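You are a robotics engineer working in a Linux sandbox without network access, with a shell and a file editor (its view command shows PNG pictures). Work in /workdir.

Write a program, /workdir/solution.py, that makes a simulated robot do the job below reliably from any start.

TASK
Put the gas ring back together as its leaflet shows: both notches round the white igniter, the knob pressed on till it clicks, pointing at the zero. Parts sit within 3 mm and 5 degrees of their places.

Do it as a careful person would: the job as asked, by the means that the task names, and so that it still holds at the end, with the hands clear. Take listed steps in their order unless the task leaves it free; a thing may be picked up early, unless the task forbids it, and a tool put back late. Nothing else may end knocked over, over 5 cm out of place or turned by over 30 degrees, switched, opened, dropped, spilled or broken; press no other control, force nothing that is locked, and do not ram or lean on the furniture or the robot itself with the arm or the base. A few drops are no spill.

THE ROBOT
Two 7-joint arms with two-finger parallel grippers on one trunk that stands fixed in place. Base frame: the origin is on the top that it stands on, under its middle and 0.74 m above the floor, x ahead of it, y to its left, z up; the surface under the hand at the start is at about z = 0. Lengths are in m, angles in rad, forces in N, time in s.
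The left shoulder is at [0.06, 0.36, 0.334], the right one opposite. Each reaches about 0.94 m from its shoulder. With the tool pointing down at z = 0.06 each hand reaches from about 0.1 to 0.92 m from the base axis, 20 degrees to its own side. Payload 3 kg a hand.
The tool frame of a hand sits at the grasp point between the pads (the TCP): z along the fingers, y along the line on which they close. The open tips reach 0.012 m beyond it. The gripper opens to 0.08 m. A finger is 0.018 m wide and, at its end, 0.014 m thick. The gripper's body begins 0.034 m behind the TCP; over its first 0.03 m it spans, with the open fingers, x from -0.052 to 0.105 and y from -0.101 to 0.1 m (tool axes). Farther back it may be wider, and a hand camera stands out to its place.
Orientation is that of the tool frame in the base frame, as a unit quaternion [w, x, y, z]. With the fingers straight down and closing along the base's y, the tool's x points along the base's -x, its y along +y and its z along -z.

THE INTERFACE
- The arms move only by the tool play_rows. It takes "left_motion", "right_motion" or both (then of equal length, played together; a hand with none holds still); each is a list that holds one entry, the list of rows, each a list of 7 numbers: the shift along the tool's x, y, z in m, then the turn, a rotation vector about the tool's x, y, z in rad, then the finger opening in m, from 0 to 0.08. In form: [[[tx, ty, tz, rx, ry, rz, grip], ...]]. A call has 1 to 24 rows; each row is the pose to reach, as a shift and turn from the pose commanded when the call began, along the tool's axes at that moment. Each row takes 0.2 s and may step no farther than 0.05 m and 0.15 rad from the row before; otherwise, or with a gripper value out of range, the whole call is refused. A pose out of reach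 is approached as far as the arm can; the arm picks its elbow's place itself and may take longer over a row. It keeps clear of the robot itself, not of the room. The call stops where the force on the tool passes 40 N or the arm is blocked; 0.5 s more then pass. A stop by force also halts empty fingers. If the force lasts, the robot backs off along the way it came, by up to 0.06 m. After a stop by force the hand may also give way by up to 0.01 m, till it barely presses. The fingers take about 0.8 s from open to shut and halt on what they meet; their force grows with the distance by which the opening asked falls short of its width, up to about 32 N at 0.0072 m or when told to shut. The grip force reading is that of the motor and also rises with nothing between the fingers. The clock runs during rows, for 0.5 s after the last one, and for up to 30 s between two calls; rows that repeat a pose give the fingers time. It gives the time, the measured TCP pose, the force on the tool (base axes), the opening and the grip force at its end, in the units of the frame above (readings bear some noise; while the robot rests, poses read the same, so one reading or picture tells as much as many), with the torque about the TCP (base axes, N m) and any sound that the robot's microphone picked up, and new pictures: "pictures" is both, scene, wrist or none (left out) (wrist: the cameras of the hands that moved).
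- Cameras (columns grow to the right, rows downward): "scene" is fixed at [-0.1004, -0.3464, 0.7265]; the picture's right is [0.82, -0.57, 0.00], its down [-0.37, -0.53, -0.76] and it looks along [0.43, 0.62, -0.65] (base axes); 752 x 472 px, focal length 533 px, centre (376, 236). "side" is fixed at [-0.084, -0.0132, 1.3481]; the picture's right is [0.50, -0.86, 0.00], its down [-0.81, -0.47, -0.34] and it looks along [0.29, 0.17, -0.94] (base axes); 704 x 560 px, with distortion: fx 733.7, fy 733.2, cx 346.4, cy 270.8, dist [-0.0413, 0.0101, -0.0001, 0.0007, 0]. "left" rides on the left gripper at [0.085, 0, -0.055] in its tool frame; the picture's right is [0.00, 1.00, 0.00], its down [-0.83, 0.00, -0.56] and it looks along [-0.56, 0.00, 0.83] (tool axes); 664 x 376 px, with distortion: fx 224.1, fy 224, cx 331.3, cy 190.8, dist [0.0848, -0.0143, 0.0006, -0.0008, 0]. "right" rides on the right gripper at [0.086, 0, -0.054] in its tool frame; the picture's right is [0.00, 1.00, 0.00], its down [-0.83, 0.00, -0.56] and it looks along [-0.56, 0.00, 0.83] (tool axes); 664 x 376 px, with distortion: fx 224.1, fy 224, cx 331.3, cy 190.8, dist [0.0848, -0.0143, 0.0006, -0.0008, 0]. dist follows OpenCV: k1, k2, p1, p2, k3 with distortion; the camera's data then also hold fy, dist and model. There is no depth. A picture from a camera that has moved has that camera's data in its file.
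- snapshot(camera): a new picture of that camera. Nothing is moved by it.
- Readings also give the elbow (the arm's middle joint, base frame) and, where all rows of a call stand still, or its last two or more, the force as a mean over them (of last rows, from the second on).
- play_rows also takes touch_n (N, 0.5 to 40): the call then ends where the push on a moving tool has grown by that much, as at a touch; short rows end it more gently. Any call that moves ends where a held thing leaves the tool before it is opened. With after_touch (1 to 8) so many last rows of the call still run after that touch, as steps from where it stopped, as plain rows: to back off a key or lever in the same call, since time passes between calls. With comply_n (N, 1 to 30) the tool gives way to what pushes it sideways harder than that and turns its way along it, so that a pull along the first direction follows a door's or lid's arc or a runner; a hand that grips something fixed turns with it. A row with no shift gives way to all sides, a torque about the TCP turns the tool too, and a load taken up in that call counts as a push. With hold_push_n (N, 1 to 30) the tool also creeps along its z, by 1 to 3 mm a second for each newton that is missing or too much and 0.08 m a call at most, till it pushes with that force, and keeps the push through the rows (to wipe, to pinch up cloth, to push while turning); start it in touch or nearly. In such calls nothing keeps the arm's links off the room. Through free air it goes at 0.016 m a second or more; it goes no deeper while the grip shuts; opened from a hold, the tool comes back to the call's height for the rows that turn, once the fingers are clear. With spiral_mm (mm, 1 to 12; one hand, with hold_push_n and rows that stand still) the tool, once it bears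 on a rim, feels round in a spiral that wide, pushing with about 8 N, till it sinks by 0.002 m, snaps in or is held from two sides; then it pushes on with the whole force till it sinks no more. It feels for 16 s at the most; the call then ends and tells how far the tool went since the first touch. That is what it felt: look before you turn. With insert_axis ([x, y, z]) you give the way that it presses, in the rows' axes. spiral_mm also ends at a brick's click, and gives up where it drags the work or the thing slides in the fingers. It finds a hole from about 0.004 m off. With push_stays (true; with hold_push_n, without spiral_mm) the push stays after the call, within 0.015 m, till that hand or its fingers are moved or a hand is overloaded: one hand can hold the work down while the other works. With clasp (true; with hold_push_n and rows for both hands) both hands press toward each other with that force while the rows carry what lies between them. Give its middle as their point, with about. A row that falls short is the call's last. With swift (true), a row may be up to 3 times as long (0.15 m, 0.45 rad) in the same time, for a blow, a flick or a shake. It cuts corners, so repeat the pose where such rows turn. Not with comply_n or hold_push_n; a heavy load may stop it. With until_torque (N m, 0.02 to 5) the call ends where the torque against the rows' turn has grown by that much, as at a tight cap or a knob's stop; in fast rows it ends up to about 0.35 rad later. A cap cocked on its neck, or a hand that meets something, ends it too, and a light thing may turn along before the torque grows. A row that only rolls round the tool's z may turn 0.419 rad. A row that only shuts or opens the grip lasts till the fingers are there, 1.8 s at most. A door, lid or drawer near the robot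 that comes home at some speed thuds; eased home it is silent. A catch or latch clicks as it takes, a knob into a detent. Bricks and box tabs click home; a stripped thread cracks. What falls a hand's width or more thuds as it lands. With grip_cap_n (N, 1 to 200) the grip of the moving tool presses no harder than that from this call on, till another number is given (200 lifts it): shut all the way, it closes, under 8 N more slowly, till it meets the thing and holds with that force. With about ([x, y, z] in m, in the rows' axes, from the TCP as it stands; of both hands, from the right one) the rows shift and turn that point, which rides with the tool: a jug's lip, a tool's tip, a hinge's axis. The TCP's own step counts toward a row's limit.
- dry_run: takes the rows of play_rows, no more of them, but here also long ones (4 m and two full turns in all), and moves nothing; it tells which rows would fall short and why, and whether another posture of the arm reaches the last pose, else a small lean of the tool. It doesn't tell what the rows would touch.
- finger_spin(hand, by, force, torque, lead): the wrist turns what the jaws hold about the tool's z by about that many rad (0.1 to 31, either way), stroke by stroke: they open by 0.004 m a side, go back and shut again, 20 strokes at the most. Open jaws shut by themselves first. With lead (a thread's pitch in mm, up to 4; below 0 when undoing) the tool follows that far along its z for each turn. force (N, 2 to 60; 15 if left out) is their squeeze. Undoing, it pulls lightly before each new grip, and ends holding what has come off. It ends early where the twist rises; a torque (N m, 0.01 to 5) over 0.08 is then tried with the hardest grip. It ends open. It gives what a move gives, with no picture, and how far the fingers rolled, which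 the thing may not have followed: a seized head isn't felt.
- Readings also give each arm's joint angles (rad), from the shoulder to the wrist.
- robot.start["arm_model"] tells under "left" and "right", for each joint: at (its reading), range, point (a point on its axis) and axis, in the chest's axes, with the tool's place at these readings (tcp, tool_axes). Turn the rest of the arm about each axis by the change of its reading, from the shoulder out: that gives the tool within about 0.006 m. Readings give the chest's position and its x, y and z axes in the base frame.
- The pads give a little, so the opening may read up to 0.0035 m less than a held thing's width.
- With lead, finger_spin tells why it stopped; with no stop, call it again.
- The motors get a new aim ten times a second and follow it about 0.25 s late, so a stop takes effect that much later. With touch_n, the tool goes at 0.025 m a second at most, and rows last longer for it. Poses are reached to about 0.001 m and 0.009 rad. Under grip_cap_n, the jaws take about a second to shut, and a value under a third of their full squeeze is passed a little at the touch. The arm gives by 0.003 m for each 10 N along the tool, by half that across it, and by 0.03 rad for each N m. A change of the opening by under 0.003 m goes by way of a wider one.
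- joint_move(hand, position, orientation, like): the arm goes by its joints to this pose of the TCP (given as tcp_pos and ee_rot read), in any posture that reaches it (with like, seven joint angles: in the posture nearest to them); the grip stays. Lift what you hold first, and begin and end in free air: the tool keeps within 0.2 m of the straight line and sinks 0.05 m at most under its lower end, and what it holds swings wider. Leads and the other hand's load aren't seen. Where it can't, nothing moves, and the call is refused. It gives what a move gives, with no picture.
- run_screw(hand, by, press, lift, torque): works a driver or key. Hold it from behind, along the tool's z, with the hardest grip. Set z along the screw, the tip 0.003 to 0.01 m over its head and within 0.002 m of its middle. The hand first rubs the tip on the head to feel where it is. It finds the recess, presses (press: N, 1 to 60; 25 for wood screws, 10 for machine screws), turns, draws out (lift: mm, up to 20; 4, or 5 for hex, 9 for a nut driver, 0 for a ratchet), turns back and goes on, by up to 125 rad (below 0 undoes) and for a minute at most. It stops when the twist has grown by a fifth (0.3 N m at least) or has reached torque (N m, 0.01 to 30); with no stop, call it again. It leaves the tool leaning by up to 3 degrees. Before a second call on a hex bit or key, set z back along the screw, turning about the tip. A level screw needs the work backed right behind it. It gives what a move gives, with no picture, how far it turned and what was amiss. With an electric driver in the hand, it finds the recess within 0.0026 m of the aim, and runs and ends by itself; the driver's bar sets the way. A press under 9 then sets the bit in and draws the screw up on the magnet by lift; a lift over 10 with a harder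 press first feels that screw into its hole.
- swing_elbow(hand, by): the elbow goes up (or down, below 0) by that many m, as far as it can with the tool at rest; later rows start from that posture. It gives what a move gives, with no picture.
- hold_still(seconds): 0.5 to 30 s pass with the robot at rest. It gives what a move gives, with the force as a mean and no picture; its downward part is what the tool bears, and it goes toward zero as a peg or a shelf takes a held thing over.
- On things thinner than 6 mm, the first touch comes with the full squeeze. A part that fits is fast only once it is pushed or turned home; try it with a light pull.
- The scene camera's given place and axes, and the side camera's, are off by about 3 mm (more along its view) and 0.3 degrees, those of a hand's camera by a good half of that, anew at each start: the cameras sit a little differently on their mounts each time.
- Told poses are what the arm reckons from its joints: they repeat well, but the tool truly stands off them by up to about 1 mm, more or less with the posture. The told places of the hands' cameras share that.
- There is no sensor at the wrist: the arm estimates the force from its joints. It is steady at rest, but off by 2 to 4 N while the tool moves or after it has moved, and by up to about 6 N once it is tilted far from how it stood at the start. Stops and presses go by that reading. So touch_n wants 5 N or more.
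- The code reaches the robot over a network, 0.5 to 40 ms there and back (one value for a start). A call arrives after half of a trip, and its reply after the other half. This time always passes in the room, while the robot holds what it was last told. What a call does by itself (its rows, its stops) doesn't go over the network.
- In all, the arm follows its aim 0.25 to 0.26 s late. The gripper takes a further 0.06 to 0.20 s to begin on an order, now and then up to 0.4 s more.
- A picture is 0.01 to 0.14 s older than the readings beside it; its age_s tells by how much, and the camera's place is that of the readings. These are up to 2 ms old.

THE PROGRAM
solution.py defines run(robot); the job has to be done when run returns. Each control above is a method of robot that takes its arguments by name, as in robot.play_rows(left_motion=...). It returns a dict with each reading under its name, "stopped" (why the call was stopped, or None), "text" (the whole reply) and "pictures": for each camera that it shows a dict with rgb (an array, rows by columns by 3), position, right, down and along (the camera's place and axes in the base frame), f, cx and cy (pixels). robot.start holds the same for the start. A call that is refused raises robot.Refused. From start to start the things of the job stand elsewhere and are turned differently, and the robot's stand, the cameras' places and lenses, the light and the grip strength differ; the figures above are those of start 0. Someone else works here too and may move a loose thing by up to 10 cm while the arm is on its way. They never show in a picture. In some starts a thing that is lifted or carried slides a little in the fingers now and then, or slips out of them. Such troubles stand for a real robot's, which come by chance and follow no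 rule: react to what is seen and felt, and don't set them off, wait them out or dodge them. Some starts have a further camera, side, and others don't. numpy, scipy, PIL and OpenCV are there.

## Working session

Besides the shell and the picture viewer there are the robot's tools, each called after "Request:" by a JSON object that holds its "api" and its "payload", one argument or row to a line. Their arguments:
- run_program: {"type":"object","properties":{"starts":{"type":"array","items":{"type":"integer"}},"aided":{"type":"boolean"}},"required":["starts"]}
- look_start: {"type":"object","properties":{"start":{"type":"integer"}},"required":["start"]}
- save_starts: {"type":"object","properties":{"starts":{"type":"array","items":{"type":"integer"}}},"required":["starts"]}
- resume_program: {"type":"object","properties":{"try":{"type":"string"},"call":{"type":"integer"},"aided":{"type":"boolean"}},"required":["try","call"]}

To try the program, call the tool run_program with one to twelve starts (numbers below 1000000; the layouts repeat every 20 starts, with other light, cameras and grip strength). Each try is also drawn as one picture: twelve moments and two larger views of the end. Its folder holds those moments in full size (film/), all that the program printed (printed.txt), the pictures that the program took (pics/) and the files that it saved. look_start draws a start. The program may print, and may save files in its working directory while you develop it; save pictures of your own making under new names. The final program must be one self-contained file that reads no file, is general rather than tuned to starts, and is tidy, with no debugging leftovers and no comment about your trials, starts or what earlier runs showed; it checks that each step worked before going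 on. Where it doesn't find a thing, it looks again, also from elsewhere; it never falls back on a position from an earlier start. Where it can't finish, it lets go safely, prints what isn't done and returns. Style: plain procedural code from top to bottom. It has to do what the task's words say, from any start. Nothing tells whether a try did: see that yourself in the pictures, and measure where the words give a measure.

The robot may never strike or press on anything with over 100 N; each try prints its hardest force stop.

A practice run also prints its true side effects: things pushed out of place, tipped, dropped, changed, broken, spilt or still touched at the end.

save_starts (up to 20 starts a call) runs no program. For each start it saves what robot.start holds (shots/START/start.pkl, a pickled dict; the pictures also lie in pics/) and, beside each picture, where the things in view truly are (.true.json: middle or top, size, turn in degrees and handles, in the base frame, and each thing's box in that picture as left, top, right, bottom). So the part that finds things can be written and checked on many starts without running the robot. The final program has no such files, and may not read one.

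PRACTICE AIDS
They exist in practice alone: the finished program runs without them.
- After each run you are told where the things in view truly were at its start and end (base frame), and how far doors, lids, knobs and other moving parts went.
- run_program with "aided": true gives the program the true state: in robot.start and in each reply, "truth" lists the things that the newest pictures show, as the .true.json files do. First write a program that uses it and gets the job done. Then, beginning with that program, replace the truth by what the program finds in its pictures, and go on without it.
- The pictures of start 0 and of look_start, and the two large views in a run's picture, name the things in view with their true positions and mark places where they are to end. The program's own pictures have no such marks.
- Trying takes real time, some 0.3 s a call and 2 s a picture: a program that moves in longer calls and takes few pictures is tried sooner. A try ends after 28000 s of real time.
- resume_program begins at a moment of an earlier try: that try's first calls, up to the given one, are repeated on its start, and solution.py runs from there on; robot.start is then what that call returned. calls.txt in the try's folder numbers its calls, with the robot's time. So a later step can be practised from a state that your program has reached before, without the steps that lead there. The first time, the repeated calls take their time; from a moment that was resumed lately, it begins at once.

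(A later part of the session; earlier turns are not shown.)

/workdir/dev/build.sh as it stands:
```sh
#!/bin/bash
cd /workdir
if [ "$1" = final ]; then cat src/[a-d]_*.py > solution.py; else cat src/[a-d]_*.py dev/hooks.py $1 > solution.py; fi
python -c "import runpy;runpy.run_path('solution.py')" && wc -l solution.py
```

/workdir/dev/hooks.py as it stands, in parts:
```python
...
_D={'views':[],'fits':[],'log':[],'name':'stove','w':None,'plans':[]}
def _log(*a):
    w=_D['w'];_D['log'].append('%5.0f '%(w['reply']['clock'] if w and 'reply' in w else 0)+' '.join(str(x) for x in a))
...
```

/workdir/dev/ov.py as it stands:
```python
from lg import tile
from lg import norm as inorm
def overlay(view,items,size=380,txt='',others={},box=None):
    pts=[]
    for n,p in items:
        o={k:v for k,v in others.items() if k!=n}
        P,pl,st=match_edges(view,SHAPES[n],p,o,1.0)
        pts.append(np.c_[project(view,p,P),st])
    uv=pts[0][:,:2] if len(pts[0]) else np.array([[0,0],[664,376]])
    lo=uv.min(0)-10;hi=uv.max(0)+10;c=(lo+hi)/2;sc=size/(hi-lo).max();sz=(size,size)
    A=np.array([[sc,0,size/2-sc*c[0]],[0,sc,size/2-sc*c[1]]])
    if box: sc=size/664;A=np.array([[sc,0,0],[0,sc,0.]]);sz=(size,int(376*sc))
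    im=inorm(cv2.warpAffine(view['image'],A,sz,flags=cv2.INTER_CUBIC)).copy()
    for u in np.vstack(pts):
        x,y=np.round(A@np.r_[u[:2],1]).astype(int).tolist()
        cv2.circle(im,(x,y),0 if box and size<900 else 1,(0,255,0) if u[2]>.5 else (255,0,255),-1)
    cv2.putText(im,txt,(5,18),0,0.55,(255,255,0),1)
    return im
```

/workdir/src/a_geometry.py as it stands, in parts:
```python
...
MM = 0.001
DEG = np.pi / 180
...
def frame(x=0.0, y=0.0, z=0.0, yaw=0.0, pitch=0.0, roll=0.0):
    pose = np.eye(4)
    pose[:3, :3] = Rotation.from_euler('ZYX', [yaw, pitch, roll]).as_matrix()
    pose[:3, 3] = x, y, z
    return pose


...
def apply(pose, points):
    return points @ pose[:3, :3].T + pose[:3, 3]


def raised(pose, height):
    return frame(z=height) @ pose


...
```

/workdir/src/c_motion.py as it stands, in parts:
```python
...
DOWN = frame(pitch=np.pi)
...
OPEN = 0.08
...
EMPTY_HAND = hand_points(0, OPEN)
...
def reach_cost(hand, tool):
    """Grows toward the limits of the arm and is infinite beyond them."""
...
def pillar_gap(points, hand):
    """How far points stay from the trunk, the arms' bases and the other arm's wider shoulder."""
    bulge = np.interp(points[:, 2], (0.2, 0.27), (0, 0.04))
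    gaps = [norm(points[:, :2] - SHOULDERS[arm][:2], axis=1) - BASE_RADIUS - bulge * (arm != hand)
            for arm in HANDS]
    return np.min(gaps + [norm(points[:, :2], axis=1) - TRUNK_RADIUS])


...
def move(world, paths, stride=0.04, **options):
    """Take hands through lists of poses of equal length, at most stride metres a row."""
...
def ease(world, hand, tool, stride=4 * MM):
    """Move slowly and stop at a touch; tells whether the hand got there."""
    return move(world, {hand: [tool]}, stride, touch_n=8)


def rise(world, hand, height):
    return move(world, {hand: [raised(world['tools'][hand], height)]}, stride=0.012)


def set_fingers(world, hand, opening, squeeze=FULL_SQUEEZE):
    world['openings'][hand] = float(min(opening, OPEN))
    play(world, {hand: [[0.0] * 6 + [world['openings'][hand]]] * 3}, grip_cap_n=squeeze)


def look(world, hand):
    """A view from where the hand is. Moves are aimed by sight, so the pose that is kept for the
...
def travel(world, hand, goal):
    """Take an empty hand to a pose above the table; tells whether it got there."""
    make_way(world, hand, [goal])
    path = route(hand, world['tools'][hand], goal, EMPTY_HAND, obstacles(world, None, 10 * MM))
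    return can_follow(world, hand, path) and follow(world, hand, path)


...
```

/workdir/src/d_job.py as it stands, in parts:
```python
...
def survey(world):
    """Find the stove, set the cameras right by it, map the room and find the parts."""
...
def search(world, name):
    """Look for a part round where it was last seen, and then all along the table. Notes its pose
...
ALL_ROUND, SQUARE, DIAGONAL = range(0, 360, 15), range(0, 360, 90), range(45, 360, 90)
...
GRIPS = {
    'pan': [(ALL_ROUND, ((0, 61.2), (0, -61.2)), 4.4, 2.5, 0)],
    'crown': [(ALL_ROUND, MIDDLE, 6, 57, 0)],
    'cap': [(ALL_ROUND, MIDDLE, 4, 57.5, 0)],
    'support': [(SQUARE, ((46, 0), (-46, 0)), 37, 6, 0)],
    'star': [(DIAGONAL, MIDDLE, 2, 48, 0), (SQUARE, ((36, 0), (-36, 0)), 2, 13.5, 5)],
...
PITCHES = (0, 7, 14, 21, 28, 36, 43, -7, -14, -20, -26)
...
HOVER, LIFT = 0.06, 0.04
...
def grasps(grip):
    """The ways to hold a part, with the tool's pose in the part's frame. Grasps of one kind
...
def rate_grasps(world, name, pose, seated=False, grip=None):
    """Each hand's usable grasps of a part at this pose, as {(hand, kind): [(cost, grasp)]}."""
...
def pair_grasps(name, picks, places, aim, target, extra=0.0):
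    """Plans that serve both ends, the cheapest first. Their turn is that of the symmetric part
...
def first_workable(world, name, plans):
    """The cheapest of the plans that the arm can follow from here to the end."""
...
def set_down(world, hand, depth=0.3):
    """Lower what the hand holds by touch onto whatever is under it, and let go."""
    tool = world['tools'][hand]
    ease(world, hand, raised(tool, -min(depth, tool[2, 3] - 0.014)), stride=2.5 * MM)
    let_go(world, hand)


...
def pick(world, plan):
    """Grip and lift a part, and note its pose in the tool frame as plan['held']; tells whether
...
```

View /workdir/runs/029_start69/film.png

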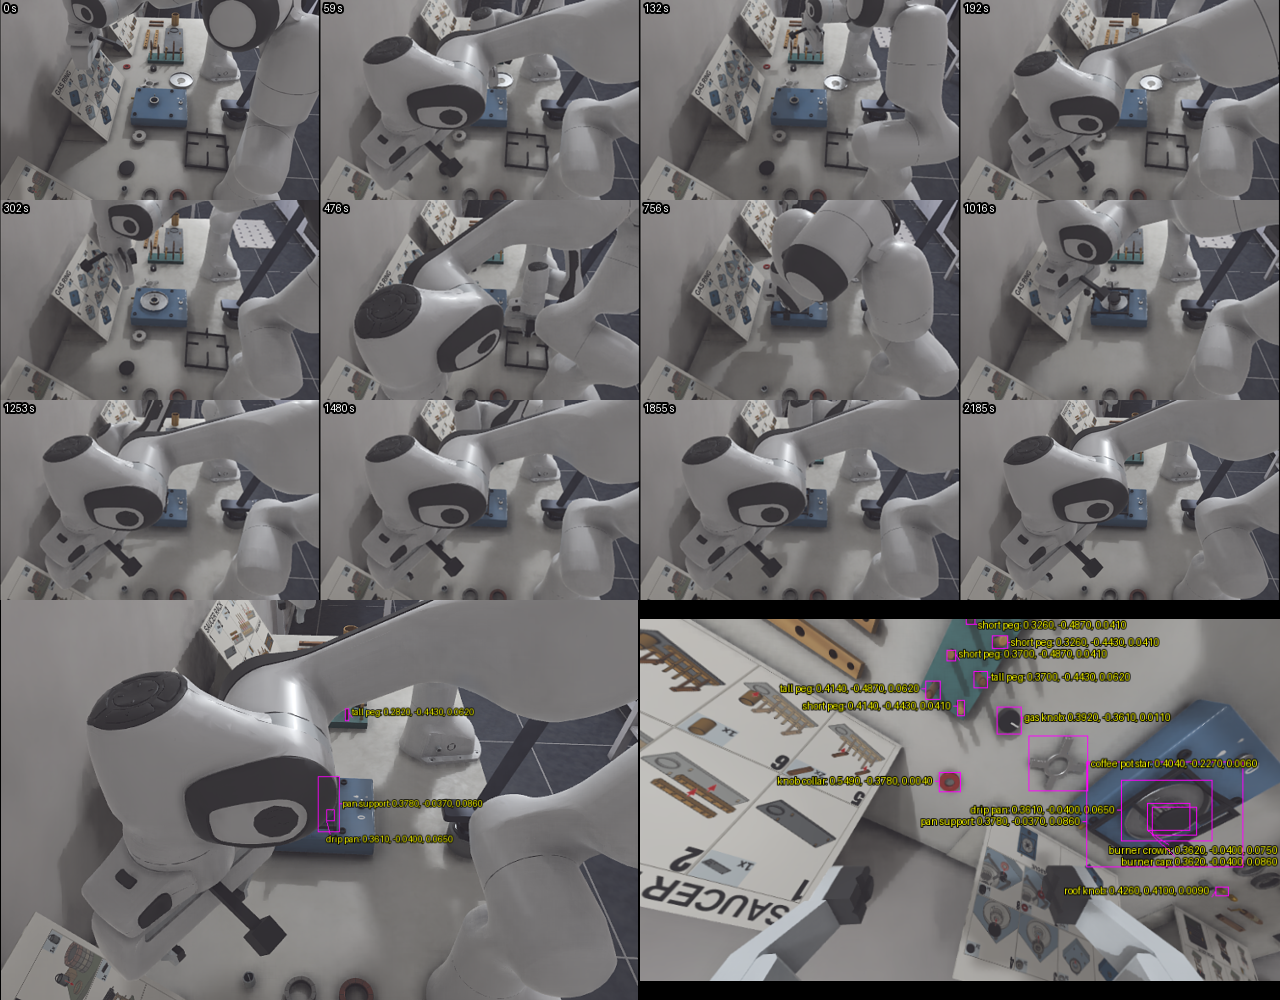

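```bash
cd /workdir && python - <<'E'
import glob,re
rows={}
for f in sorted(glob.glob('runs/0*_start*/log.txt')):
    r,s=f.split('/')[1].split('_start')
    if int(r)<9: continue
    for l in open(f):
        m=re.search(r'PICK (pan|support) \[.*\|(\S+) (\S+) (\S+)\] (\S+) (\S+)',l)
        if m: rows.setdefault(int(s),{}).setdefault(m[1],(float(m[6]),float(m[3])))
for s,d in sorted(rows.items(),key=lambda kv:kv[1].get('support',kv[1].get('pan'))[0]): print(s,d.get('pan'),d.get('support'),end=' | ')
E
echo; sed -n 14,40p runs/029_start69/log.txt | cut -c1-170; sed -n 158,170p runs/029_start69/log.txt | cut -c1-170
```

```text
69 (20.5, 4.19) (20.4, -5.84) | 13 (21.3, 0.34) (22.0, 0.03) | 18 (22.4, 0.0) (22.5, 0.65) | 4 (22.8, -0.04) (23.5, -0.26) | 23 (23.9, 0.25) None | 24 (24.7, -0.17) None | 11 (25.0, 0.06) (24.9, -0.11) | 44 (24.8, -0.38) (25.5, 0.07) | 62 (27.5, -0.62) (26.6, 0.01) | 38 (27.0, -0.23) (27.0, 0.03) | 10 (27.0, -0.29) (27.1, 0.23) | 31 (26.3, 0.01) (27.4, 0.17) | 14 (28.3, 0.36) (28.0, -0.25) | 2 (28.3, -0.03) (28.0, -0.37) | 17 (28.3, 0.06) (28.8, -2.46) | 43 (29.2, -0.0) (28.8, -0.08) | 9 (30.4, 0.2) (29.7, -0.12) | 46 (29.2, -0.37) (29.7, 0.29) | 1 (29.9, 0.29) (30.0, 0.13) | 20 (31.2, 0.14) (31.5, 0.15) | 0 (32.4, 0.24) (31.7, -0.18) | 34 (32.8, -0.53) (33.1, -0.1) | 41 (34.0, 0.07) (33.2, 0.02) | 65 (33.8, -0.22) (33.7, 0.09) | 33 (35.0, -0.09) (35.1, -0.01) | 68 (34.9, 0.01) (35.5, 0.15) | 12 (37.5, 0.26) (37.1, 0.08) | 26 (36.5, 0.2) (37.2, -0.11) | 7 (38.3, 0.43) (37.6, -0.11) | 27 (38.9, -0.15) (39.0, -9.21) | 19 (38.9, -0.05) (39.1, -10.55) | 61 (40.1, -0.14) (40.1, -5.22) | 64 (39.7, 0.19) (40.6, 0.31) | 25 (41.3, -0.19) (40.7, -0.06) | 49 (41.1, -0.05) (40.8, -0.02) | 50 (40.8, -0.4) (40.8, -0.25) | 63 (41.6, -0.2) (40.8, 0.1) | 5 (41.1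, 0.33) (40.9, -0.04) | 8 (41.7, -0.16) (40.9, 0.2) | 60 (41.6, -0.35) (41.3, 0.09) | 67 (43.2, -0.26) (42.8, -9.08) | 6 (43.0, 0.13) (42.9, -0.19) | 15 (43.9, 0.06) (43.9, 0.03) | 66 (44.3, 0.27) (44.3, 0.22) | 16 (45.1, -0.21) (44.7, -0.47) | 
  110   f10 close_in pan v20/1 q0.10 [-0.73 0.64 0.04|0.01 0.00 0.07] (236.1 -271.2 0.0|69.5 0.0 0.0) 
  110   f11 close_in pan v20/1 q0.11 [-0.62 2.17 0.42|0.01 0.00 -0.47] (233.9 -271.1 0.4|69.1 0.0 0.0) 
  111 PICK pan None 0.0207 0.1
  127   f12 sightings pan v21 q0.79 (159.0 -252.9 0.0|68.6 0.0 0.0)  
  127 SEARCH pan (159.0 -252.9 0.0|68.6 0.0 0.0) 
  127 PLAN pan left call 70 pitch 14 r0.574 tw-142 yaw99 -> r0.548 tw45 yaw-60 cost 4.2 (362.4 -39.6 58.0|-90.0 0.0 0.0) w2 J1.4,0.4,-0.2,1.8,0.0,0.9,-1.6 seat
  137   f13 close_in pan v24/1 q0.78 [-0.94 0.21 -0.27|-0.01 0.02 -0.26] (158.5 -253.7 -0.3|68.3 0.0 -0.0) 
  137   f14 close_in pan v24/1 q0.78 [-0.00 -0.00 -0.26|-0.01 0.02 -0.05] (158.5 -253.7 -0.3|68.3 0.0 -0.0) 
  139   f15 close_in pan v25/1 q0.67 [0.17 0.27 -0.65|-0.01 -0.02 -0.12] (158.3 -253.5 -0.7|68.2 -0.0 -0.0) 
  139   f16 close_in pan v25/2 q0.73 [-0.11 -0.06 -0.52|-0.02 0.01 -0.06] (158.3 -253.6 -0.5|68.1 0.0 -0.0) 
  142   f17 close_in pan v26/1 q0.64 [0.05 0.72 -0.43|-0.05 -0.02 -1.03] (157.7 -253.2 -0.4|67.2 -0.0 -0.0) 
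  142   f18 close_in pan v26/3 q0.66 [-0.20 -0.80 -0.45|-0.01 0.01 0.98] (158.3 -253.7 -0.4|68.1 0.0 -0.0) 
  144   f19 pick pan v27/1 q0.66 [-1.61 -0.29 -0.05|-0.09 -0.01 1.07] (158.0 -255.3 -0.5|69.2 -0.0 -0.1) 
  146   f20 sight_load pan v28/1 q0.22 [-0.03 -0.27 0.03|0.06 -0.04 0.15]  
  146   f21 sight_load pan v28/1 q0.37 [3.42 0.42 -11.34|0.55 -4.73 -2.15] 
  146 PICK pan [0.59 -0.18 -8.97|-1.55 4.19 -1.36] 0.0037 20.5
  159   f22 sight_load pan v29/1 q0.30 [0.16 0.51 0.30|0.22 0.14 -0.33]  
  159   f23 sight_load pan v29/1 q0.37 [0.16 1.10 -0.53|0.81 1.41 20.05] 
  159  WATCH lost 0.0027
  174   f24 sight_load pan v30/1 q0.31 [-0.78 -0.34 0.08|-0.04 0.17 0.63]  
  174   f25 sight_load pan v30/1 q0.38 [-1.03 0.01 0.34|1.26 0.59 61.69] 
  174 CALL 91 play_rows left [4.6, 2.3, 1.9] 0.0015 stopped in row 4 (left hand): the force on the tool passed its limit at 42 N (the readings are from after the stop); t
  181 LAID True
  216   f26 detect stove q0.81 (362.7 -39.9 0.0|-90.0 0.0 0.0)
  251   f27 sightings pan v36 q0.77 (182.0 -250.0 0.0|80.3 0.0 0.0)  
  251 SEARCH pan (182.0 -250.0 0.0|80.3 0.0 0.0) 
  251 PLAN pan left call 128 pitch 0 r0.616 tw48 yaw-70 -> r0.497 tw-135 yaw120 cost 2.3 (362.4 -39.6 58.0|-90.0 0.0 0.0) w2 J1.0,0.3,0.2,1.9,-0.2,0.9,-1.5 seat
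  452   f115 pick support v84/1 q0.92 [0.20 0.13 0.05|0.01 -0.01 0.03] (140.2 170.7 -0.5|85.9 0.1 0.0) 
  454   f116 sight_load support v85/1 q0.29 [-0.81 -0.04 -0.57|-0.04 0.57 0.00]  
  454   f117 sight_load support v85/1 q0.89 [-4.84 0.12 -4.33|0.12 5.65 0.01] 
  454 PICK support [-0.04 -0.08 0.01|0.08 -5.84 0.04] 0.006 20.4
  461   f118 sight_load support v86/1 q0.21 [-0.44 -0.05 -0.31|-0.01 0.24 -0.01]  
  461   f119 sight_load support v86/1 q0.80 [-10.67 0.01 -9.20|-0.00 12.37 0.00] 
  461   f120 sight_stove stove v86/1 q0.87 [-0.24 0.02 -0.02|0.01 -0.11 0.05]  
  461  watch support c262 (-11.8 0.4 36.2|-0.4 12.2 -0.3) SLIDE [-0.83 0.01 0.58|0.01 12.37 -0.02] 
  465   f121 sight_load support v87/1 q0.23 [-0.06 -0.45 -0.02|-0.36 -0.04 -0.11]  
  465   f122 sight_load support v87/1 q0.77 [-7.68 -0.02 -6.86|0.01 8.93 0.01] 
  465  WATCH lost 0.006
  473   f123 sight_load support v88/1 q0.15 [-0.10 -0.03 -0.12|0.48 0.19 -0.29]  
  473   f124 sight_load support v88/1 q0.25 [-5.76 0.43 1.76|0.10 3.43 0.30] 
```

```bash
cd /workdir && cat > dev/p_grip.py <<'E'

# ---- probe: holds on the support
def _shake(world,hand,label):
    out=[]
    for i in range(3):
        t=world['tools'][hand]
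        move(world,{hand:[frame(.03,0,.02)@t,t]},0.03)
        r=world['robot'].hold_still(seconds=4)
        look(world,hand);tr=_D['views'][-1].get('truth')
        out.append('t%s'%(tr[0]['tilt'] if tr else '?'))
    _log('HOLD',label,*out,r[hand+'_ft_force'],r[hand+'_moment'],r[hand+'_width'],r[hand+'_gripper_force'],tr and tr[0]['foot_top_z'])
def assemble(world):
    survey(world);_D['name']=name='support';world['mishaps']=[]
    for label,g in TRIALS:
        if name not in world['poses']: search(world,name)
        origin=world['poses'][name];world['last seen']=origin[:3,3]
        if g is None:
            hand='right';world['openings'][hand]=0.02
            tool=min((origin@frame(0,0,(TIP+12)*MM,a*DEG)@DOWN for a in SQUARE),key=lambda t:reach_cost(hand,t)-100*min(0,pillar_gap(apply(t,EMPTY_HAND),hand)))
            travel(world,hand,raised(tool,.06));ease(world,hand,tool);set_fingers(world,hand,OPEN);set_fingers(world,hand,OPEN)
            rise(world,hand,LIFT);_shake(world,hand,label)
            ease(world,hand,tool);set_fingers(world,hand,0.02);rise(world,hand,.08)
        else:
            global PITCHES
            GRIPS[name]=[g[:5]];PITCHES=g[5];grasps.cache_clear()
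            picks=rate_grasps(world,name,origin)
            plan=first_workable(world,name,pair_grasps(name,picks,picks,'table',origin))
            if not plan: _log('HOLD',label,'noplan');continue
            if pick(world,plan):
                _shake(world,plan['hand'],label);set_down(world,plan['hand'],LIFT)
            else: _log('HOLD',label,'nopick')
        world['poses'].pop(name,None)
TIP=38
TRIALS=[('46',(SQUARE,((46,0),(-46,0)),37,6,0,(0,))),
('43',(SQUARE,((43,0),(-43,0)),37,6,0,(0,))),
('40',(SQUARE,((40,0),(-40,0)),37,6,0,(0,))),
('46 tip 33',(SQUARE,((46,0),(-46,0)),33,6,0,(0,))),
('46 tip 40',(SQUARE,((46,0),(-46,0)),40,6,0,(0,))),
('bar',(SQUARE,((16,78),(-16,78),(16,-78),(-16,-78)),4,6.85,0,(0,))),
('inside',None)]
E
dev/build.sh dev/p_grip.py
```

```text
1883 solution.py
```

Request:
{"api": "run_program", "payload": {
  "starts": [69,13],
  "aided": true
}}

```text
start 69: the program ran to its end; ended at 754 s after 363 calls; force stops 0; side effects: none; picture: runs/030_start69/film.png
truly, at the start (base frame, m): drip pan middle [0.235, -0.272, 0.007], turned 67.0 degrees; burner crown middle [0.413, 0.123, 0.011], turned -27.0 degrees; burner cap middle [0.443, 0.265, 0.007], turned -147.0 degrees; pan support middle [0.14, 0.169, 0.025], turned 176.0 degrees; coffee pot star middle [0.404, -0.227, 0.006], turned 117.0 degrees; knob collar middle [0.549, -0.378, 0.004], turned -170.0 degrees; gas knob middle [0.392, -0.361, 0.011], turned -85.0 degrees; gas ring leaflet middle [0.638, -0.06, 0.133], turned -90.0 degrees; tall peg middle [0.37, -0.443, 0.062], turned 90.0 degrees; tall peg middle [0.414, -0.487, 0.062], turned 90.0 degrees; short peg middle [0.414, -0.443, 0.041], turned 90.0 degrees; short peg middle [0.37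, -0.487, 0.041], turned 90.0 degrees; short peg middle [0.326, -0.443, 0.041], turned 90.0 degrees; tall peg middle [0.282, -0.443, 0.062], turned 90.0 degrees; short peg middle [0.326, -0.487, 0.041], turned 90.0 degrees; tall peg middle [0.282, -0.487, 0.062], turned 90.0 degrees
truly, at the end (base frame, m): drip pan middle [0.235, -0.272, 0.007], turned 67.0 degrees; burner crown middle [0.413, 0.123, 0.011], turned -27.0 degrees; burner cap middle [0.443, 0.265, 0.007], turned -147.0 degrees; pan support middle [0.14, 0.168, 0.025], turned 177.0 degrees; coffee pot star middle [0.404, -0.227, 0.006], turned 117.0 degrees; knob collar middle [0.549, -0.378, 0.004], turned -170.0 degrees; gas knob middle [0.392, -0.361, 0.011], turned -85.0 degrees; tall peg middle [0.414, -0.487, 0.062], turned 90.0 degrees; tall peg middle [0.37, -0.443, 0.062], turned 90.0 degrees; short peg middle [0.414, -0.443, 0.041], turned 90.0 degrees; short peg middle [0.37, -0.487, 0.041], turned 90.0 degrees; short peg middle [0.326, -0.443, 0.041], turned 90.0 degrees; tall peg middle [0.282, -0.443, 0.062], turned 90.0 degrees; short peg middle [0.326, -0.487, 0.041], turned 90.0 degrees; tall peg middle [0.282, -0.487, 0.062], turned 90.0 degrees; roof knob middle [0.426, 0.41, 0.009], turned 90.0 degrees
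Not fitted: pan, crown, cap, support, star, collar, knob

start 13: the program ran to its end; ended at 500 s after 302 calls; force stops 0; side effects: none; picture: runs/030_start13/film.png
truly, at the start (base frame, m): drip pan middle [0.064, -0.149, 0.007], turned -59.0 degrees; burner crown middle [0.388, 0.223, 0.011], turned -5.0 degrees; burner cap middle [0.404, 0.31, 0.007], turned -80.0 degrees; pan support middle [0.23, 0.26, 0.025], turned -8.0 degrees; coffee pot star middle [0.262, -0.213, 0.006], turned -94.0 degrees; knob collar middle [0.334, -0.319, 0.004], turned -159.0 degrees; gas knob middle [0.399, -0.256, 0.011], turned 114.0 degrees; gas ring leaflet middle [0.561, -0.045, 0.133], turned -87.0 degrees; short peg middle [0.364, -0.393, 0.041], turned 90.0 degrees; tall peg middle [0.32, -0.393, 0.062], turned 90.0 degrees; tall peg middle [0.364, -0.437, 0.062], turned 90.0 degrees; short peg middle [0.32, -0.437, 0.041], turned 90.0 degrees; short peg middle [0.276, -0.393, 0.041], turned 90.0 degrees; tall peg middle [0.232, -0.393, 0.062], turned 90.0 degrees; short peg middle [0.276, -0.437, 0.041], turned 90.0 degrees; tall peg middle [0.232, -0.437, 0.062], turned 90.0 degrees
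truly, at the end (base frame, m): drip pan middle [0.064, -0.149, 0.007], turned -59.0 degrees; burner crown middle [0.388, 0.223, 0.011], turned -5.0 degrees; burner cap middle [0.404, 0.31, 0.007], turned -80.0 degrees; pan support middle [0.231, 0.261, 0.025], turned -8.0 degrees; coffee pot star middle [0.262, -0.213, 0.006], turned -94.0 degrees; knob collar middle [0.334, -0.319, 0.004], turned -159.0 degrees; gas knob middle [0.399, -0.256, 0.011], turned 114.0 degrees; tall peg middle [0.364, -0.437, 0.062], turned 90.0 degrees; tall peg middle [0.32, -0.393, 0.062], turned 90.0 degrees; short peg middle [0.364, -0.393, 0.041], turned 90.0 degrees; short peg middle [0.32, -0.437, 0.041], turned 90.0 degrees; toy pail middle [0.386, 0.4, 0.017], turned 120.0 degrees; roof knob middle [0.376, 0.46, 0.009], turned 90.0 degrees; short peg middle [0.276, -0.437, 0.041], turned 90.0 degrees; short peg middle [0.276, -0.393, 0.041], turned 90.0 degrees; roof knob middle [0.376, 0.515, 0.009], turned 90.0 degrees
Not fitted: pan, crown, cap, support, star, collar, knob
```

```bash
cd /workdir && for s in 69 13; do grep -E "HOLD|PICK|CALL|EXC|Error" runs/030_start$s/log.txt | cut -c1-200; echo; done
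```

```text
   97 PICK support [-0.11 -0.11 -0.26|0.09 -8.23 0.05] 0.006 21.7
  111 HOLD 46 t10 t13 t15 [-0.6, -0.9, -2.7] [0.06, -0.07, -0.1] 0.006 21.0 [0.007, 0.099]
  158 PICK support [0.40 -0.10 -0.19|0.10 -3.75 0.05] 0.006 21.3
  172 HOLD 43 t7 t7 t8 [-1.1, 0.1, -3.3] [-0.1, -0.06, 0.04] 0.006 21.4 [0.022, 0.095]
  220 PICK support [0.36 -0.09 -0.56|0.10 -10.57 0.06] 0.006 21.6
  234 HOLD 40 t17 t18 t19 [-1.8, 0.4, -3.6] [-0.22, -0.14, 0.04] 0.006 21.2 [0.002, 0.102]
  234 CALL 149 play_rows right [-1.6, -0.9, -1.7] 0.006 stopped in row 18 (right hand): the force on the tool changed by as much as was asked; the commanded pose now lies on the row's line, as far alo
  302 PICK support [-0.04 -0.11 0.14|0.11 -0.15 0.05] 0.006 21.3
  316 HOLD 46 tip 33 t1 t1 t1 [-0.9, -0.5, -2.4] [-0.17, -0.19, 0.05] 0.006 20.4 [0.038, 0.091]
  440 PICK support [0.28 -0.07 0.14|0.11 -5.81 0.05] 0.006 20.8
  454 HOLD 46 tip 40 t6 t6 t7 [-0.9, -0.5, -3.8] [-0.07, -0.13, 0.08] 0.006 20.6 [0.025, 0.094]
  578 PICK support [-5.63 -0.44 4.47|0.05 0.24 0.32] 0.0087 21.0
  592 HOLD bar t14 t13 t13 [-1.3, -1.4, -1.9] [-0.02, -0.34, -0.04] 0.0085 21.1 [0.0, 0.085]
  592 CALL 307 play_rows right [-2.6, -1.7, -2.6] 0.007 stopped in row 16 (right hand): the force on the tool changed by as much as was asked; the commanded pose now lies on the row's line, as far alo
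  728 HOLD inside t0 t0 t0 [-0.4, -0.4, -3.6] [0.22, -0.22, -0.01] 0.0417 0.1 [0.039, 0.089]

  101 PICK support [0.77 0.16 -0.42|0.03 0.23 0.08] 0.0058 22.0
  115 HOLD 46 t0 t0 t0 [-0.5, 0.8, -4.4] [-0.19, -0.3, 0.12] 0.0058 22.2 [0.039, 0.09]
  161 PICK support [0.00 0.16 0.21|0.03 -0.04 0.05] 0.0058 22.1
  175 HOLD 43 t0 t0 t0 [-0.2, -0.3, -4.2] [-0.19, -0.29, 0.14] 0.0058 21.9 [0.039, 0.091]
  221 PICK support [0.00 0.16 0.07|0.04 -0.06 0.05] 0.0058 22.1
  235 HOLD 40 t0 t0 t0 [-0.2, -0.7, -5.0] [0.05, -0.2, -0.04] 0.0058 22.2 [0.039, 0.09]
  281 PICK support [-0.09 0.15 -0.50|-0.02 0.05 0.06] 0.0058 22.1
  295 HOLD 46 tip 33 t0 t0 t0 [0.3, -0.1, -6.1] [-0.15, -0.21, 0.05] 0.0058 22.0 [0.039, 0.09]
  340 PICK support [0.12 0.18 -0.03|0.07 0.11 0.04] 0.0058 22.0
  354 HOLD 46 tip 40 t0 t0 t0 [-0.8, 0.1, -5.3] [-0.1, -0.31, 0.27] 0.0058 22.3 [0.04, 0.09]
  397 PICK support [-0.38 0.65 -0.30|0.13 -0.14 0.11] 0.0085 22.1
  411 HOLD bar t14 t13 t13 [0.7, -0.1, -4.6] [-0.07, -0.17, 0.21] 0.0084 22.2 [0.0, 0.085]
  411 CALL 265 play_rows right [-0.6, 0.4, -2.7] 0.0069 stopped in row 18 (right hand): the force on the tool changed by as much as was asked; the commanded pose now lies on the row's line, as far alo
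  473 HOLD inside t0 t0 t0 [0.9, 0.4, -4.9] [-0.21, 0.02, -0.11] 0.0417 0.1 [0.039, 0.089]
```

```bash
cd /workdir && python dev/show.py 29 69 600 v27 v28 v29; grep -h -E "PICK pan \[" -B30 runs/029_start69/log.txt | grep -E "PICK|PLAN" | cut -c1-120; python - <<'E'
import glob,re
for f in sorted(glob.glob('runs/0*_start*/log.txt')):
    r,s=f.split('/')[1].split('_start')
    if int(r)<9: continue
    for l in open(f):
        m=re.search(r'PLAN pan \w+ call \d+ pitch (\S+)',l)
        if m: p=m[1]
        m=re.search(r'PICK pan (\[.*\]) (\S+) (\S+)',l)
        if m and (p!='0' or float(m[2])>0.0028): print(r,s,p,m[1],m[2],m[3])
E
```

```text
   97 PLAN pan left call 51 pitch 0 r0.649 tw-132 yaw114 -> r0.513 tw60 yaw-45 cost 2.1 (362.4 -39.6 58.0|-90.0 0.0 0.0)
  111 PICK pan None 0.0207 0.1
  127 PLAN pan left call 70 pitch 14 r0.574 tw-142 yaw99 -> r0.548 tw45 yaw-60 cost 4.2 (362.4 -39.6 58.0|-90.0 0.0 0.0)
  146 PICK pan [0.59 -0.18 -8.97|-1.55 4.19 -1.36] 0.0037 20.5
  251 PLAN pan left call 128 pitch 0 r0.616 tw48 yaw-70 -> r0.497 tw-135 yaw120 cost 2.3 (362.4 -39.6 58.0|-90.0 0.0 0.0
  267 PICK pan [-0.01 -0.60 0.08|0.86 -0.46 2.22] 0.0027 20.9
009 0 -0 [0.25 -0.55 -0.34|0.19 0.24 0.79] 0.0027 32.4
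009 1 -0 [0.47 -0.70 -0.55|0.15 0.29 0.26] 0.0013 29.9
009 11 10 [-0.37 -0.67 -0.53|-0.12 0.06 1.03] 0.0012 25.0
009 13 -0 [-0.67 -0.49 -0.16|-0.06 0.34 0.01] 0.0032 21.3
009 14 -0 [0.28 -0.23 -0.04|-0.02 0.36 -2.01] 0.0029 28.3
009 5 -0 [-0.03 -0.90 0.31|0.19 0.33 -3.15] 0.0023 41.1
011 10 -10 [0.10 -0.34 -0.42|0.17 -0.29 3.66] 0.002 27.0
011 11 20 [-0.38 -0.44 -0.25|-0.08 -0.20 0.31] 0.0012 24.2
011 2 -20 [0.69 -0.29 -0.07|0.09 -0.03 0.91] 0.0012 28.3
011 2 10 [0.80 0.16 0.39|0.08 0.40 -0.41] 0.0025 27.2
016 9 0 [-0.64 -0.85 -0.38|0.10 0.33 1.64] 0.003 29.5
019 2 14 [6.16 -0.63 -4.32|3.35 -3.35 -4.71] 0.0019 28.3
020 2 14 [5.66 -0.11 -4.70|2.74 -2.84 -4.44] 0.0019 29.0
021 31 14 [-0.94 -0.50 -0.01|0.71 0.01 0.60] 0.0012 26.3
023 20 0 [-1.80 -0.50 1.65|0.37 -0.13 0.81] 0.003 31.1
023 26 7 [1.05 -0.08 -0.15|-0.21 0.20 -0.09] 0.0028 36.5
024 41 7 [0.31 0.11 -0.68|-0.57 0.02 -0.90] 0.0024 34.1
025 20 0 [-0.24 -0.21 0.16|-0.16 -0.01 0.16] 0.003 30.9
025 26 7 [0.42 0.04 -0.21|-0.11 -0.07 -0.43] 0.0028 37.7
025 31 14 [-0.56 -0.74 -0.17|0.76 -0.16 0.69] 0.0012 27.5
026 13 0 [0.16 -0.11 0.05|0.08 -0.20 -1.11] 0.0029 22.1
027 13 0 [-0.43 -0.07 -0.03|0.06 -0.03 0.12] 0.003 22.3
028 13 0 [-0.60 -0.35 -0.34|0.12 -0.03 -0.88] 0.0029 22.2
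028 5 0 [-0.36 -0.69 1.03|0.36 -0.70 0.63] 0.0029 41.0
029 62 14 [-6.07 0.65 -7.75|-0.40 -0.62 -10.35] 0.0032 27.5
029 69 14 [0.59 -0.18 -8.97|-1.55 4.19 -1.36] 0.0037 20.5
```

View /workdir/v/a.png

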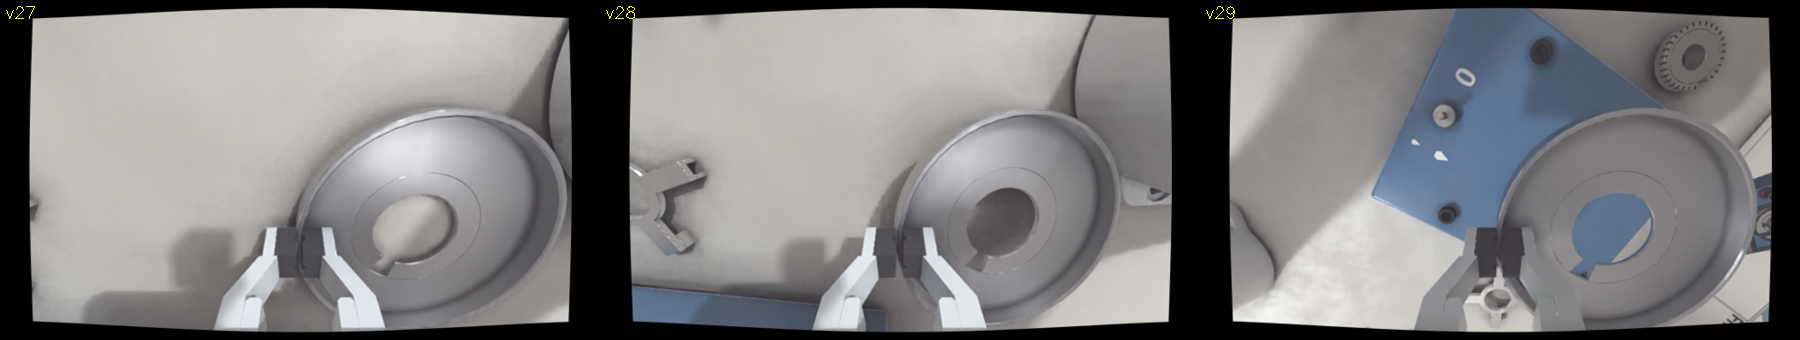

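```bash
cd /workdir && awk '/DONE collar/{p=1} p' runs/029_start65/log.txt | grep -v -E "close_in|best_lean|sight_stove|DRY" | sed -E 's/stopped in row ([0-9]+).*changed.*/touch row \1/' | cut -c1-175 | awk '!/sight_load/ || (n++<16)' | head -75
```

```text
  445 DONE collar True
  457 PLAN knob left call 398 pitch -7 r0.465 tw-44 yaw-130 -> r0.444 tw23 yaw-60 cost 12.0 (421.3 62.5 0.0|-45.0 0.0 0.0) w36 J-0.5,-0.2,-0.4,2.2,-0.1,1.1,-0.7 table
  521   f196 pick knob v115/1 q0.53 [0.11 -0.07 0.02|0.04 -0.00 -0.52] (395.7 36.9 0.2|-115.2 0.0 0.0) 
  522   f197 sight_load knob v116/1 q0.57 [0.04 -0.09 0.03|-0.06 -0.01 -0.20]  
  522   f198 sight_load knob v116/1 q0.59 [-0.17 -0.10 0.99|-1.06 -2.36 1.32] 
  522 PICK knob [-0.12 -0.17 -0.45|-0.25 0.27 -0.70] 0.0353 8.8
  528   f199 sight_load knob v117/1 q0.85 [-0.00 -0.05 0.01|0.06 0.07 -1.26]  
  528   f200 sight_load knob v117/1 q0.83 [-0.05 0.00 0.02|0.34 0.56 -1.29] 
  538 LAID True
  551   f201 sightings knob v120 q0.93 (420.9 62.4 0.0|-43.6 0.0 0.0)  knob:0.42
  551 SEARCH knob (420.9 62.4 0.0|-43.6 0.0 0.0) 
  571 UNTW l z0.34 0.2,-0.3,-1.1,2.2,-0.3,1.1,-0.6 > -0.7,-0.2,-0.2,2.2,-0.0,1.1,-0.8
  571 PLAN knob right call 443 pitch 28 r0.641 tw-73 yaw16 -> r0.723 tw-143 yaw-30 cost 8.0 (243.6 360.3 66.5|-90.1 -0.0 0.0) w36 J-1.0,-0.7,0.7,2.5,0.4,1.2,-1.2 seat
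  589   f208 pick knob v126/1 q0.67 [-0.04 0.11 -0.06|-0.14 -0.23 0.08] (421.6 63.3 -0.0|-43.5 -0.2 -0.1) 
  590   f209 sight_load knob v127/1 q0.88 [0.04 0.04 0.01|-0.02 -0.04 0.12]  
  590   f210 sight_load knob v127/1 q0.88 [0.08 0.00 -0.02|-0.30 -0.03 0.14] 
  590 PICK knob [-0.25 -0.40 0.10|-0.23 0.07 0.35] 0.0353 9.4
  590 CALL 456 play_rows right [-1.9, 0.9, -0.4] 0.035 right hand out of reach, approached as far as the arm can: row 20 (row 20: the arm would meet the other arm; short by 0.
  601 CARRYFAIL (424.1 63.4 65.8|- 0.035
  604   f211 sight_load knob v128/1 q0.77 [0.01 -0.14 -0.03|0.02 0.01 2.02]  
  604   f212 sight_load knob v128/1 q0.90 [-0.02 -0.05 0.09|0.86 -0.33 1.92] 
  613 LAID True
  627 UNTW r z0.34 -2.2,1.0,2.2,2.5,-0.7,1.4,-0.1 > -0.1,-0.5,-0.1,2.6,-0.1,1.1,-0.7
  644   f213 detect stove q0.61 (362.6 360.1 0.0|-90.0 0.0 0.0)
  673   f214 sightings knob v134 q0.94 (420.5 62.1 0.0|-43.2 0.0 0.0)  knob:0.41
  673 SEARCH knob (420.5 62.1 0.0|-43.2 0.0 0.0) 
  691 PLAN knob left call 559 pitch 28 r0.529 tw92 yaw17 -> r0.274 tw25 yaw-30 cost 12.7 (243.6 360.3 66.5|-90.1 -0.0 0.0) w36 J-0.5,-0.2,-0.4,2.2,-0.1,1.1,-0.7 seat
  732   f221 pick knob v140/1 q0.66 [-0.32 0.18 -0.01|-0.00 -0.01 0.11] (420.2 62.6 0.1|-43.1 -0.0 -0.0) 
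  734   f222 sight_load knob v141/1 q0.88 [0.14 0.01 0.01|0.02 -0.09 -0.01]  
  734   f223 sight_load knob v141/1 q0.89 [0.22 -0.02 0.14|0.06 -0.43 -0.13] 
  734 PICK knob [0.08 -0.38 -0.07|-0.50 0.18 0.23] 0.0353 7.3
  740   f224 sight_load knob v142/1 q0.56 [-0.03 0.03 -0.01|0.01 0.01 0.36]  
  740   f225 sight_load knob v142/1 q0.62 [-0.11 0.74 -1.14|0.39 0.71 0.62] 
  740  watch knob c574 (-0.4 -1.0 53.5|0.6 0.4 0.2)  
  742   f227 sight_load knob v143/1 q0.49 [-0.06 -0.02 -0.01|-0.03 0.05 0.74]  
  742   f228 sight_load knob v143/1 q0.64 [1.00 0.98 -2.58|-0.08 -0.65 0.42] 
  742  watch knob c576 (1.1 0.6 31.8|-0.2 -0.8 -0.2) SLIDE [-2.29 -0.14 1.68|0.57 -0.26 0.24] 
  744   f230 sight_load knob v144/1 q0.53 [-0.03 0.13 0.00|0.04 -0.01 0.33]  
  744   f231 sight_load knob v144/1 q0.63 [-1.30 -2.40 3.29|-3.12 1.89 1.21] 
  744  watch knob c578 (-0.9 -2.4 26.7|1.0 2.0 -2.9) SLIDE [2.31 -0.04 -2.35|0.53 3.66 -1.02] 
  744 CALL 579 play_rows left [-2.3, -1.0, 2.8] 0.0353 left hand out of reach, approached as far as the arm can: row 4 (row 4: the arm would meet the robot's body; short by 0.
  745  watch knob c580 (-0.2 -1.8 25.0|0.5 1.3 -2.5)  
  745 CALL 581 play_rows left [-2.4, -1.1, 2.8] 0.0353 left hand out of reach, approached as far as the arm can: row 2 (row 2: the arm would meet the robot's body; short by 0.
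  746  watch knob c582 (-0.2 -1.9 25.0|0.8 1.3 -2.5)  
  746 CALL 583 play_rows left [-2.3, -0.9, 2.6] 0.0353 left hand out of reach, approached as far as the arm can: row 2 (row 2: the arm would meet the robot's body; short by 0.
  748  watch knob c584 (-0.2 -2.5 25.1|0.9 1.3 -2.5)  
  748 CALL 585 play_rows left [-2.4, -0.7, 2.7] 0.0353 left hand out of reach, approached as far as the arm can: row 2 (row 2: the arm would meet the robot's body; short by 0.
  749  watch knob c586 (-0.2 -2.0 25.0|0.7 1.3 -2.5)  
  749 CALL 587 play_rows left [-2.4, -0.9, 2.7] 0.0353 left hand out of reach, approached as far as the arm can: row 2 (row 2: the arm would meet the robot's body; short by 0.
  750  watch knob c588 (-0.1 -2.0 25.0|0.9 1.3 -2.5)  
  752 CALL 590 play_rows left [-2.1, -0.8, 2.6] 0.0347 left hand out of reach, approached as far as the arm can: row 3 (row 3: the arm would meet the robot's body; short by 0.
  753   f248 lower knob v150/1 q0.61 [0.04 -0.12 0.05|-0.12 0.02 0.28]  
  753 LOWER knob False 
  754 CALL 593 play_rows left [-2.1, -0.3, 3.0] 0.0347 left hand out of reach, approached as far as the arm can: row 2 (row 2: the arm would meet the robot's body; short by 0.
  755  watch knob c594 (-0.4 -1.2 31.3|0.9 1.3 -1.8)  
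  755 CALL 595 play_rows left [-2.1, -0.3, 2.8] 0.0347 left hand out of reach, approached as far as the arm can: row 1 (row 1: the arm would meet the robot's body; short by 0.
  756  watch knob c596 (-0.4 -1.9 31.5|0.1 1.3 -1.8)  
  756 CALL 597 play_rows left [-2.0, -0.3, 3.0] 0.0347 left hand out of reach, approached as far as the arm can: row 1 (row 1: the arm would meet the robot's body; short by 0.
  757  watch knob c598 (-0.4 -1.2 31.4|0.0 1.3 -1.9)  
  757 CALL 599 play_rows left [-2.0, -0.3, 2.8] 0.0347 left hand out of reach, approached as far as the arm can: row 1 (row 1: the arm would meet the robot's body; short by 0.
  758  watch knob c600 (-0.4 -1.4 31.4|0.2 1.3 -1.9)  
  758 CALL 601 play_rows left [-2.3, 0.0, 2.8] 0.0347 left hand out of reach, approached as far as the arm can: row 1 (row 1: the arm would meet the robot's body; short by 0.0
  759  watch knob c602 (-0.4 -1.6 31.5|0.3 1.3 -1.9)  
  761 CALL 604 play_rows left [-2.2, -0.2, 2.9] 0.0347 left hand out of reach, approached as far as the arm can: row 2 (row 2: the arm would meet the robot's body; short by 0.
  762   f264 lower knob v156/1 q0.61 [-0.03 -0.04 0.00|-0.05 0.01 0.14]  
  762 LOWER knob False 
  763 CALL 607 play_rows left [-1.2, -0.5, 2.4] 0.0347 left hand out of reach, approached as far as the arm can: row 2 (row 2: the arm would meet the robot's body; short by 0.
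  764  watch knob c608 (-0.2 -1.2 36.4|0.6 0.9 -1.5)  
  764 CALL 609 play_rows left [-1.2, -0.4, 2.5] 0.0347 left hand out of reach, approached as far as the arm can: row 1 (row 1: the arm would meet the robot's body; short by 0.
  765  watch knob c610 (-0.2 -1.3 36.4|0.3 0.8 -1.6)  
  765 CALL 611 play_rows left [-1.3, -0.4, 2.4] 0.0347 left hand out of reach, approached as far as the arm can: row 1 (row 1: the arm would meet the robot's body; short by 0.
  766  watch knob c612 (-0.1 -1.4 36.4|0.1 0.8 -1.6)  
  766 CALL 613 play_rows left [-1.3, -0.5, 2.4] 0.0347 left hand out of reach, approached as far as the arm can: row 1 (row 1: the arm would meet the robot's body; short by 0.
  767  watch knob c614 (-0.2 -1.5 36.4|0.0 0.8 -1.5)  
  767 CALL 615 play_rows left [-1.2, -0.6, 2.3] 0.0347 left hand out of reach, approached as far as the arm can: row 1 (row 1: the arm would meet the robot's body; short by 0.
```

```bash
cd /workdir && grep -E "CALL (456|579) " runs/029_start65/log.txt | cut -c1-520; grep -E "^ *(44[0-9]|45[0-7]) " runs/029_start65/calls.txt | cut -c1-150 | tail -8; awk '/call 777/{p=1} p' runs/029_start65/log.txt | grep -E "PLAN|PICK|watch|LOWER|LETGO|snap" | cut -c1-150 | (head -8; echo ...; tail -9); grep -h "PLAN knob" runs/0*_start{5,25,8,68,45,48,28}/log.txt 2>/dev/null | cut -c7-130 | tail -12
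```

```text
  590 CALL 456 play_rows right [-1.9, 0.9, -0.4] 0.035 right hand out of reach, approached as far as the arm can: row 20 (row 20: the arm would meet the other arm; short by 0.01 m and 0.017 rad)
  744 CALL 579 play_rows left [-2.3, -1.0, 2.8] 0.0353 left hand out of reach, approached as far as the arm can: row 4 (row 4: the arm would meet the robot's body; short by 0.004 m and 0.035 rad)
450 585.8 s play_rows
451 585.8 s snapshot
452 588.9 s play_rows
453 588.9 s snapshot
454 590.5 s play_rows
455 590.5 s snapshot
456 596.1 s play_rows
457 600.7 s play_rows
 1000 PLAN knob left call 777 pitch 28 r0.260 tw58 yaw27 -> r0.275 tw65 yaw30 cost 24.3 (244.4 360.5 66.8|-89.9 -0.0 0.1) w36 J-0.7,-0.1,-0.2,2.2,-0.0
 1063 PICK knob [-0.13 0.56 -0.06|1.19 -4.03 -2.19] 0.0356 8.0
 1066  watch knob c791 (-0.5 1.7 54.0|0.1 0.1 0.1)  
 1068  watch knob c793 (-0.5 0.7 32.9|0.7 0.6 -1.0) SLIDE [-1.75 0.19 1.02|-0.67 0.66 -0.90] 
 1069  watch knob c795 (-0.6 -0.4 25.9|0.2 -0.1 -0.5)  
 1070  watch knob c797 (-0.5 -0.3 26.1|-0.1 -0.1 -0.5)  
 1072  watch knob c799 (-0.5 -0.3 26.1|0.0 -0.1 -0.5)  
 1073  watch knob c801 (-0.4 -0.3 26.1|0.5 -0.1 -0.5)  
...
PLAN knob left call 247 pitch 0 r0.467 tw-25 yaw-114 -> r0.335 tw57 yaw-45 cost 11.6 (241.4 78.9 0.0|-45.0 0.0 0.0) w36
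PLAN knob right call 273 pitch -10 r0.509 tw114 yaw-135 -> r0.752 tw62 yaw180 cost 7.9 (243.6 359.4 66.4|-90.0 0.0 0.0) w36
PLAN knob left call 361 pitch 0 r0.466 tw18 yaw-70 -> r0.334 tw-123 yaw135 cost 11.9 (240.8 78.9 0.0|90.0 0.0 0.0) w36 J-1.3
PLAN knob left call 443 pitch 0 r0.424 tw-18 yaw-108 -> r0.399 tw117 yaw30 cost 10.7 (357.1 93.1 0.0|0.0 0.0 0.0) w36 J-1.2,
PLAN knob right call 488 pitch 28 r0.641 tw-42 yaw60 -> r0.722 tw-143 yaw-30 cost 8.0 (243.3 359.7 67.0|-90.0 -0.0 -0.1) w36
PLAN knob right call 272 pitch 28 r0.659 tw-79 yaw4 -> r0.724 tw-143 yaw-30 cost 8.0 (243.1 361.1 66.8|-89.9 0.0 0.0) w36 J-
PLAN knob left call 347 pitch 0 r0.530 tw-79 yaw-161 -> r0.394 tw18 yaw-60 cost 10.5 (389.4 143.3 0.0|45.0 0.0 0.0) w36 J-1.
PLAN knob right call 391 pitch 28 r0.672 tw-3 yaw105 -> r0.722 tw-143 yaw-30 cost 8.0 (243.0 359.7 66.6|-90.0 -0.0 -0.0) w36
```

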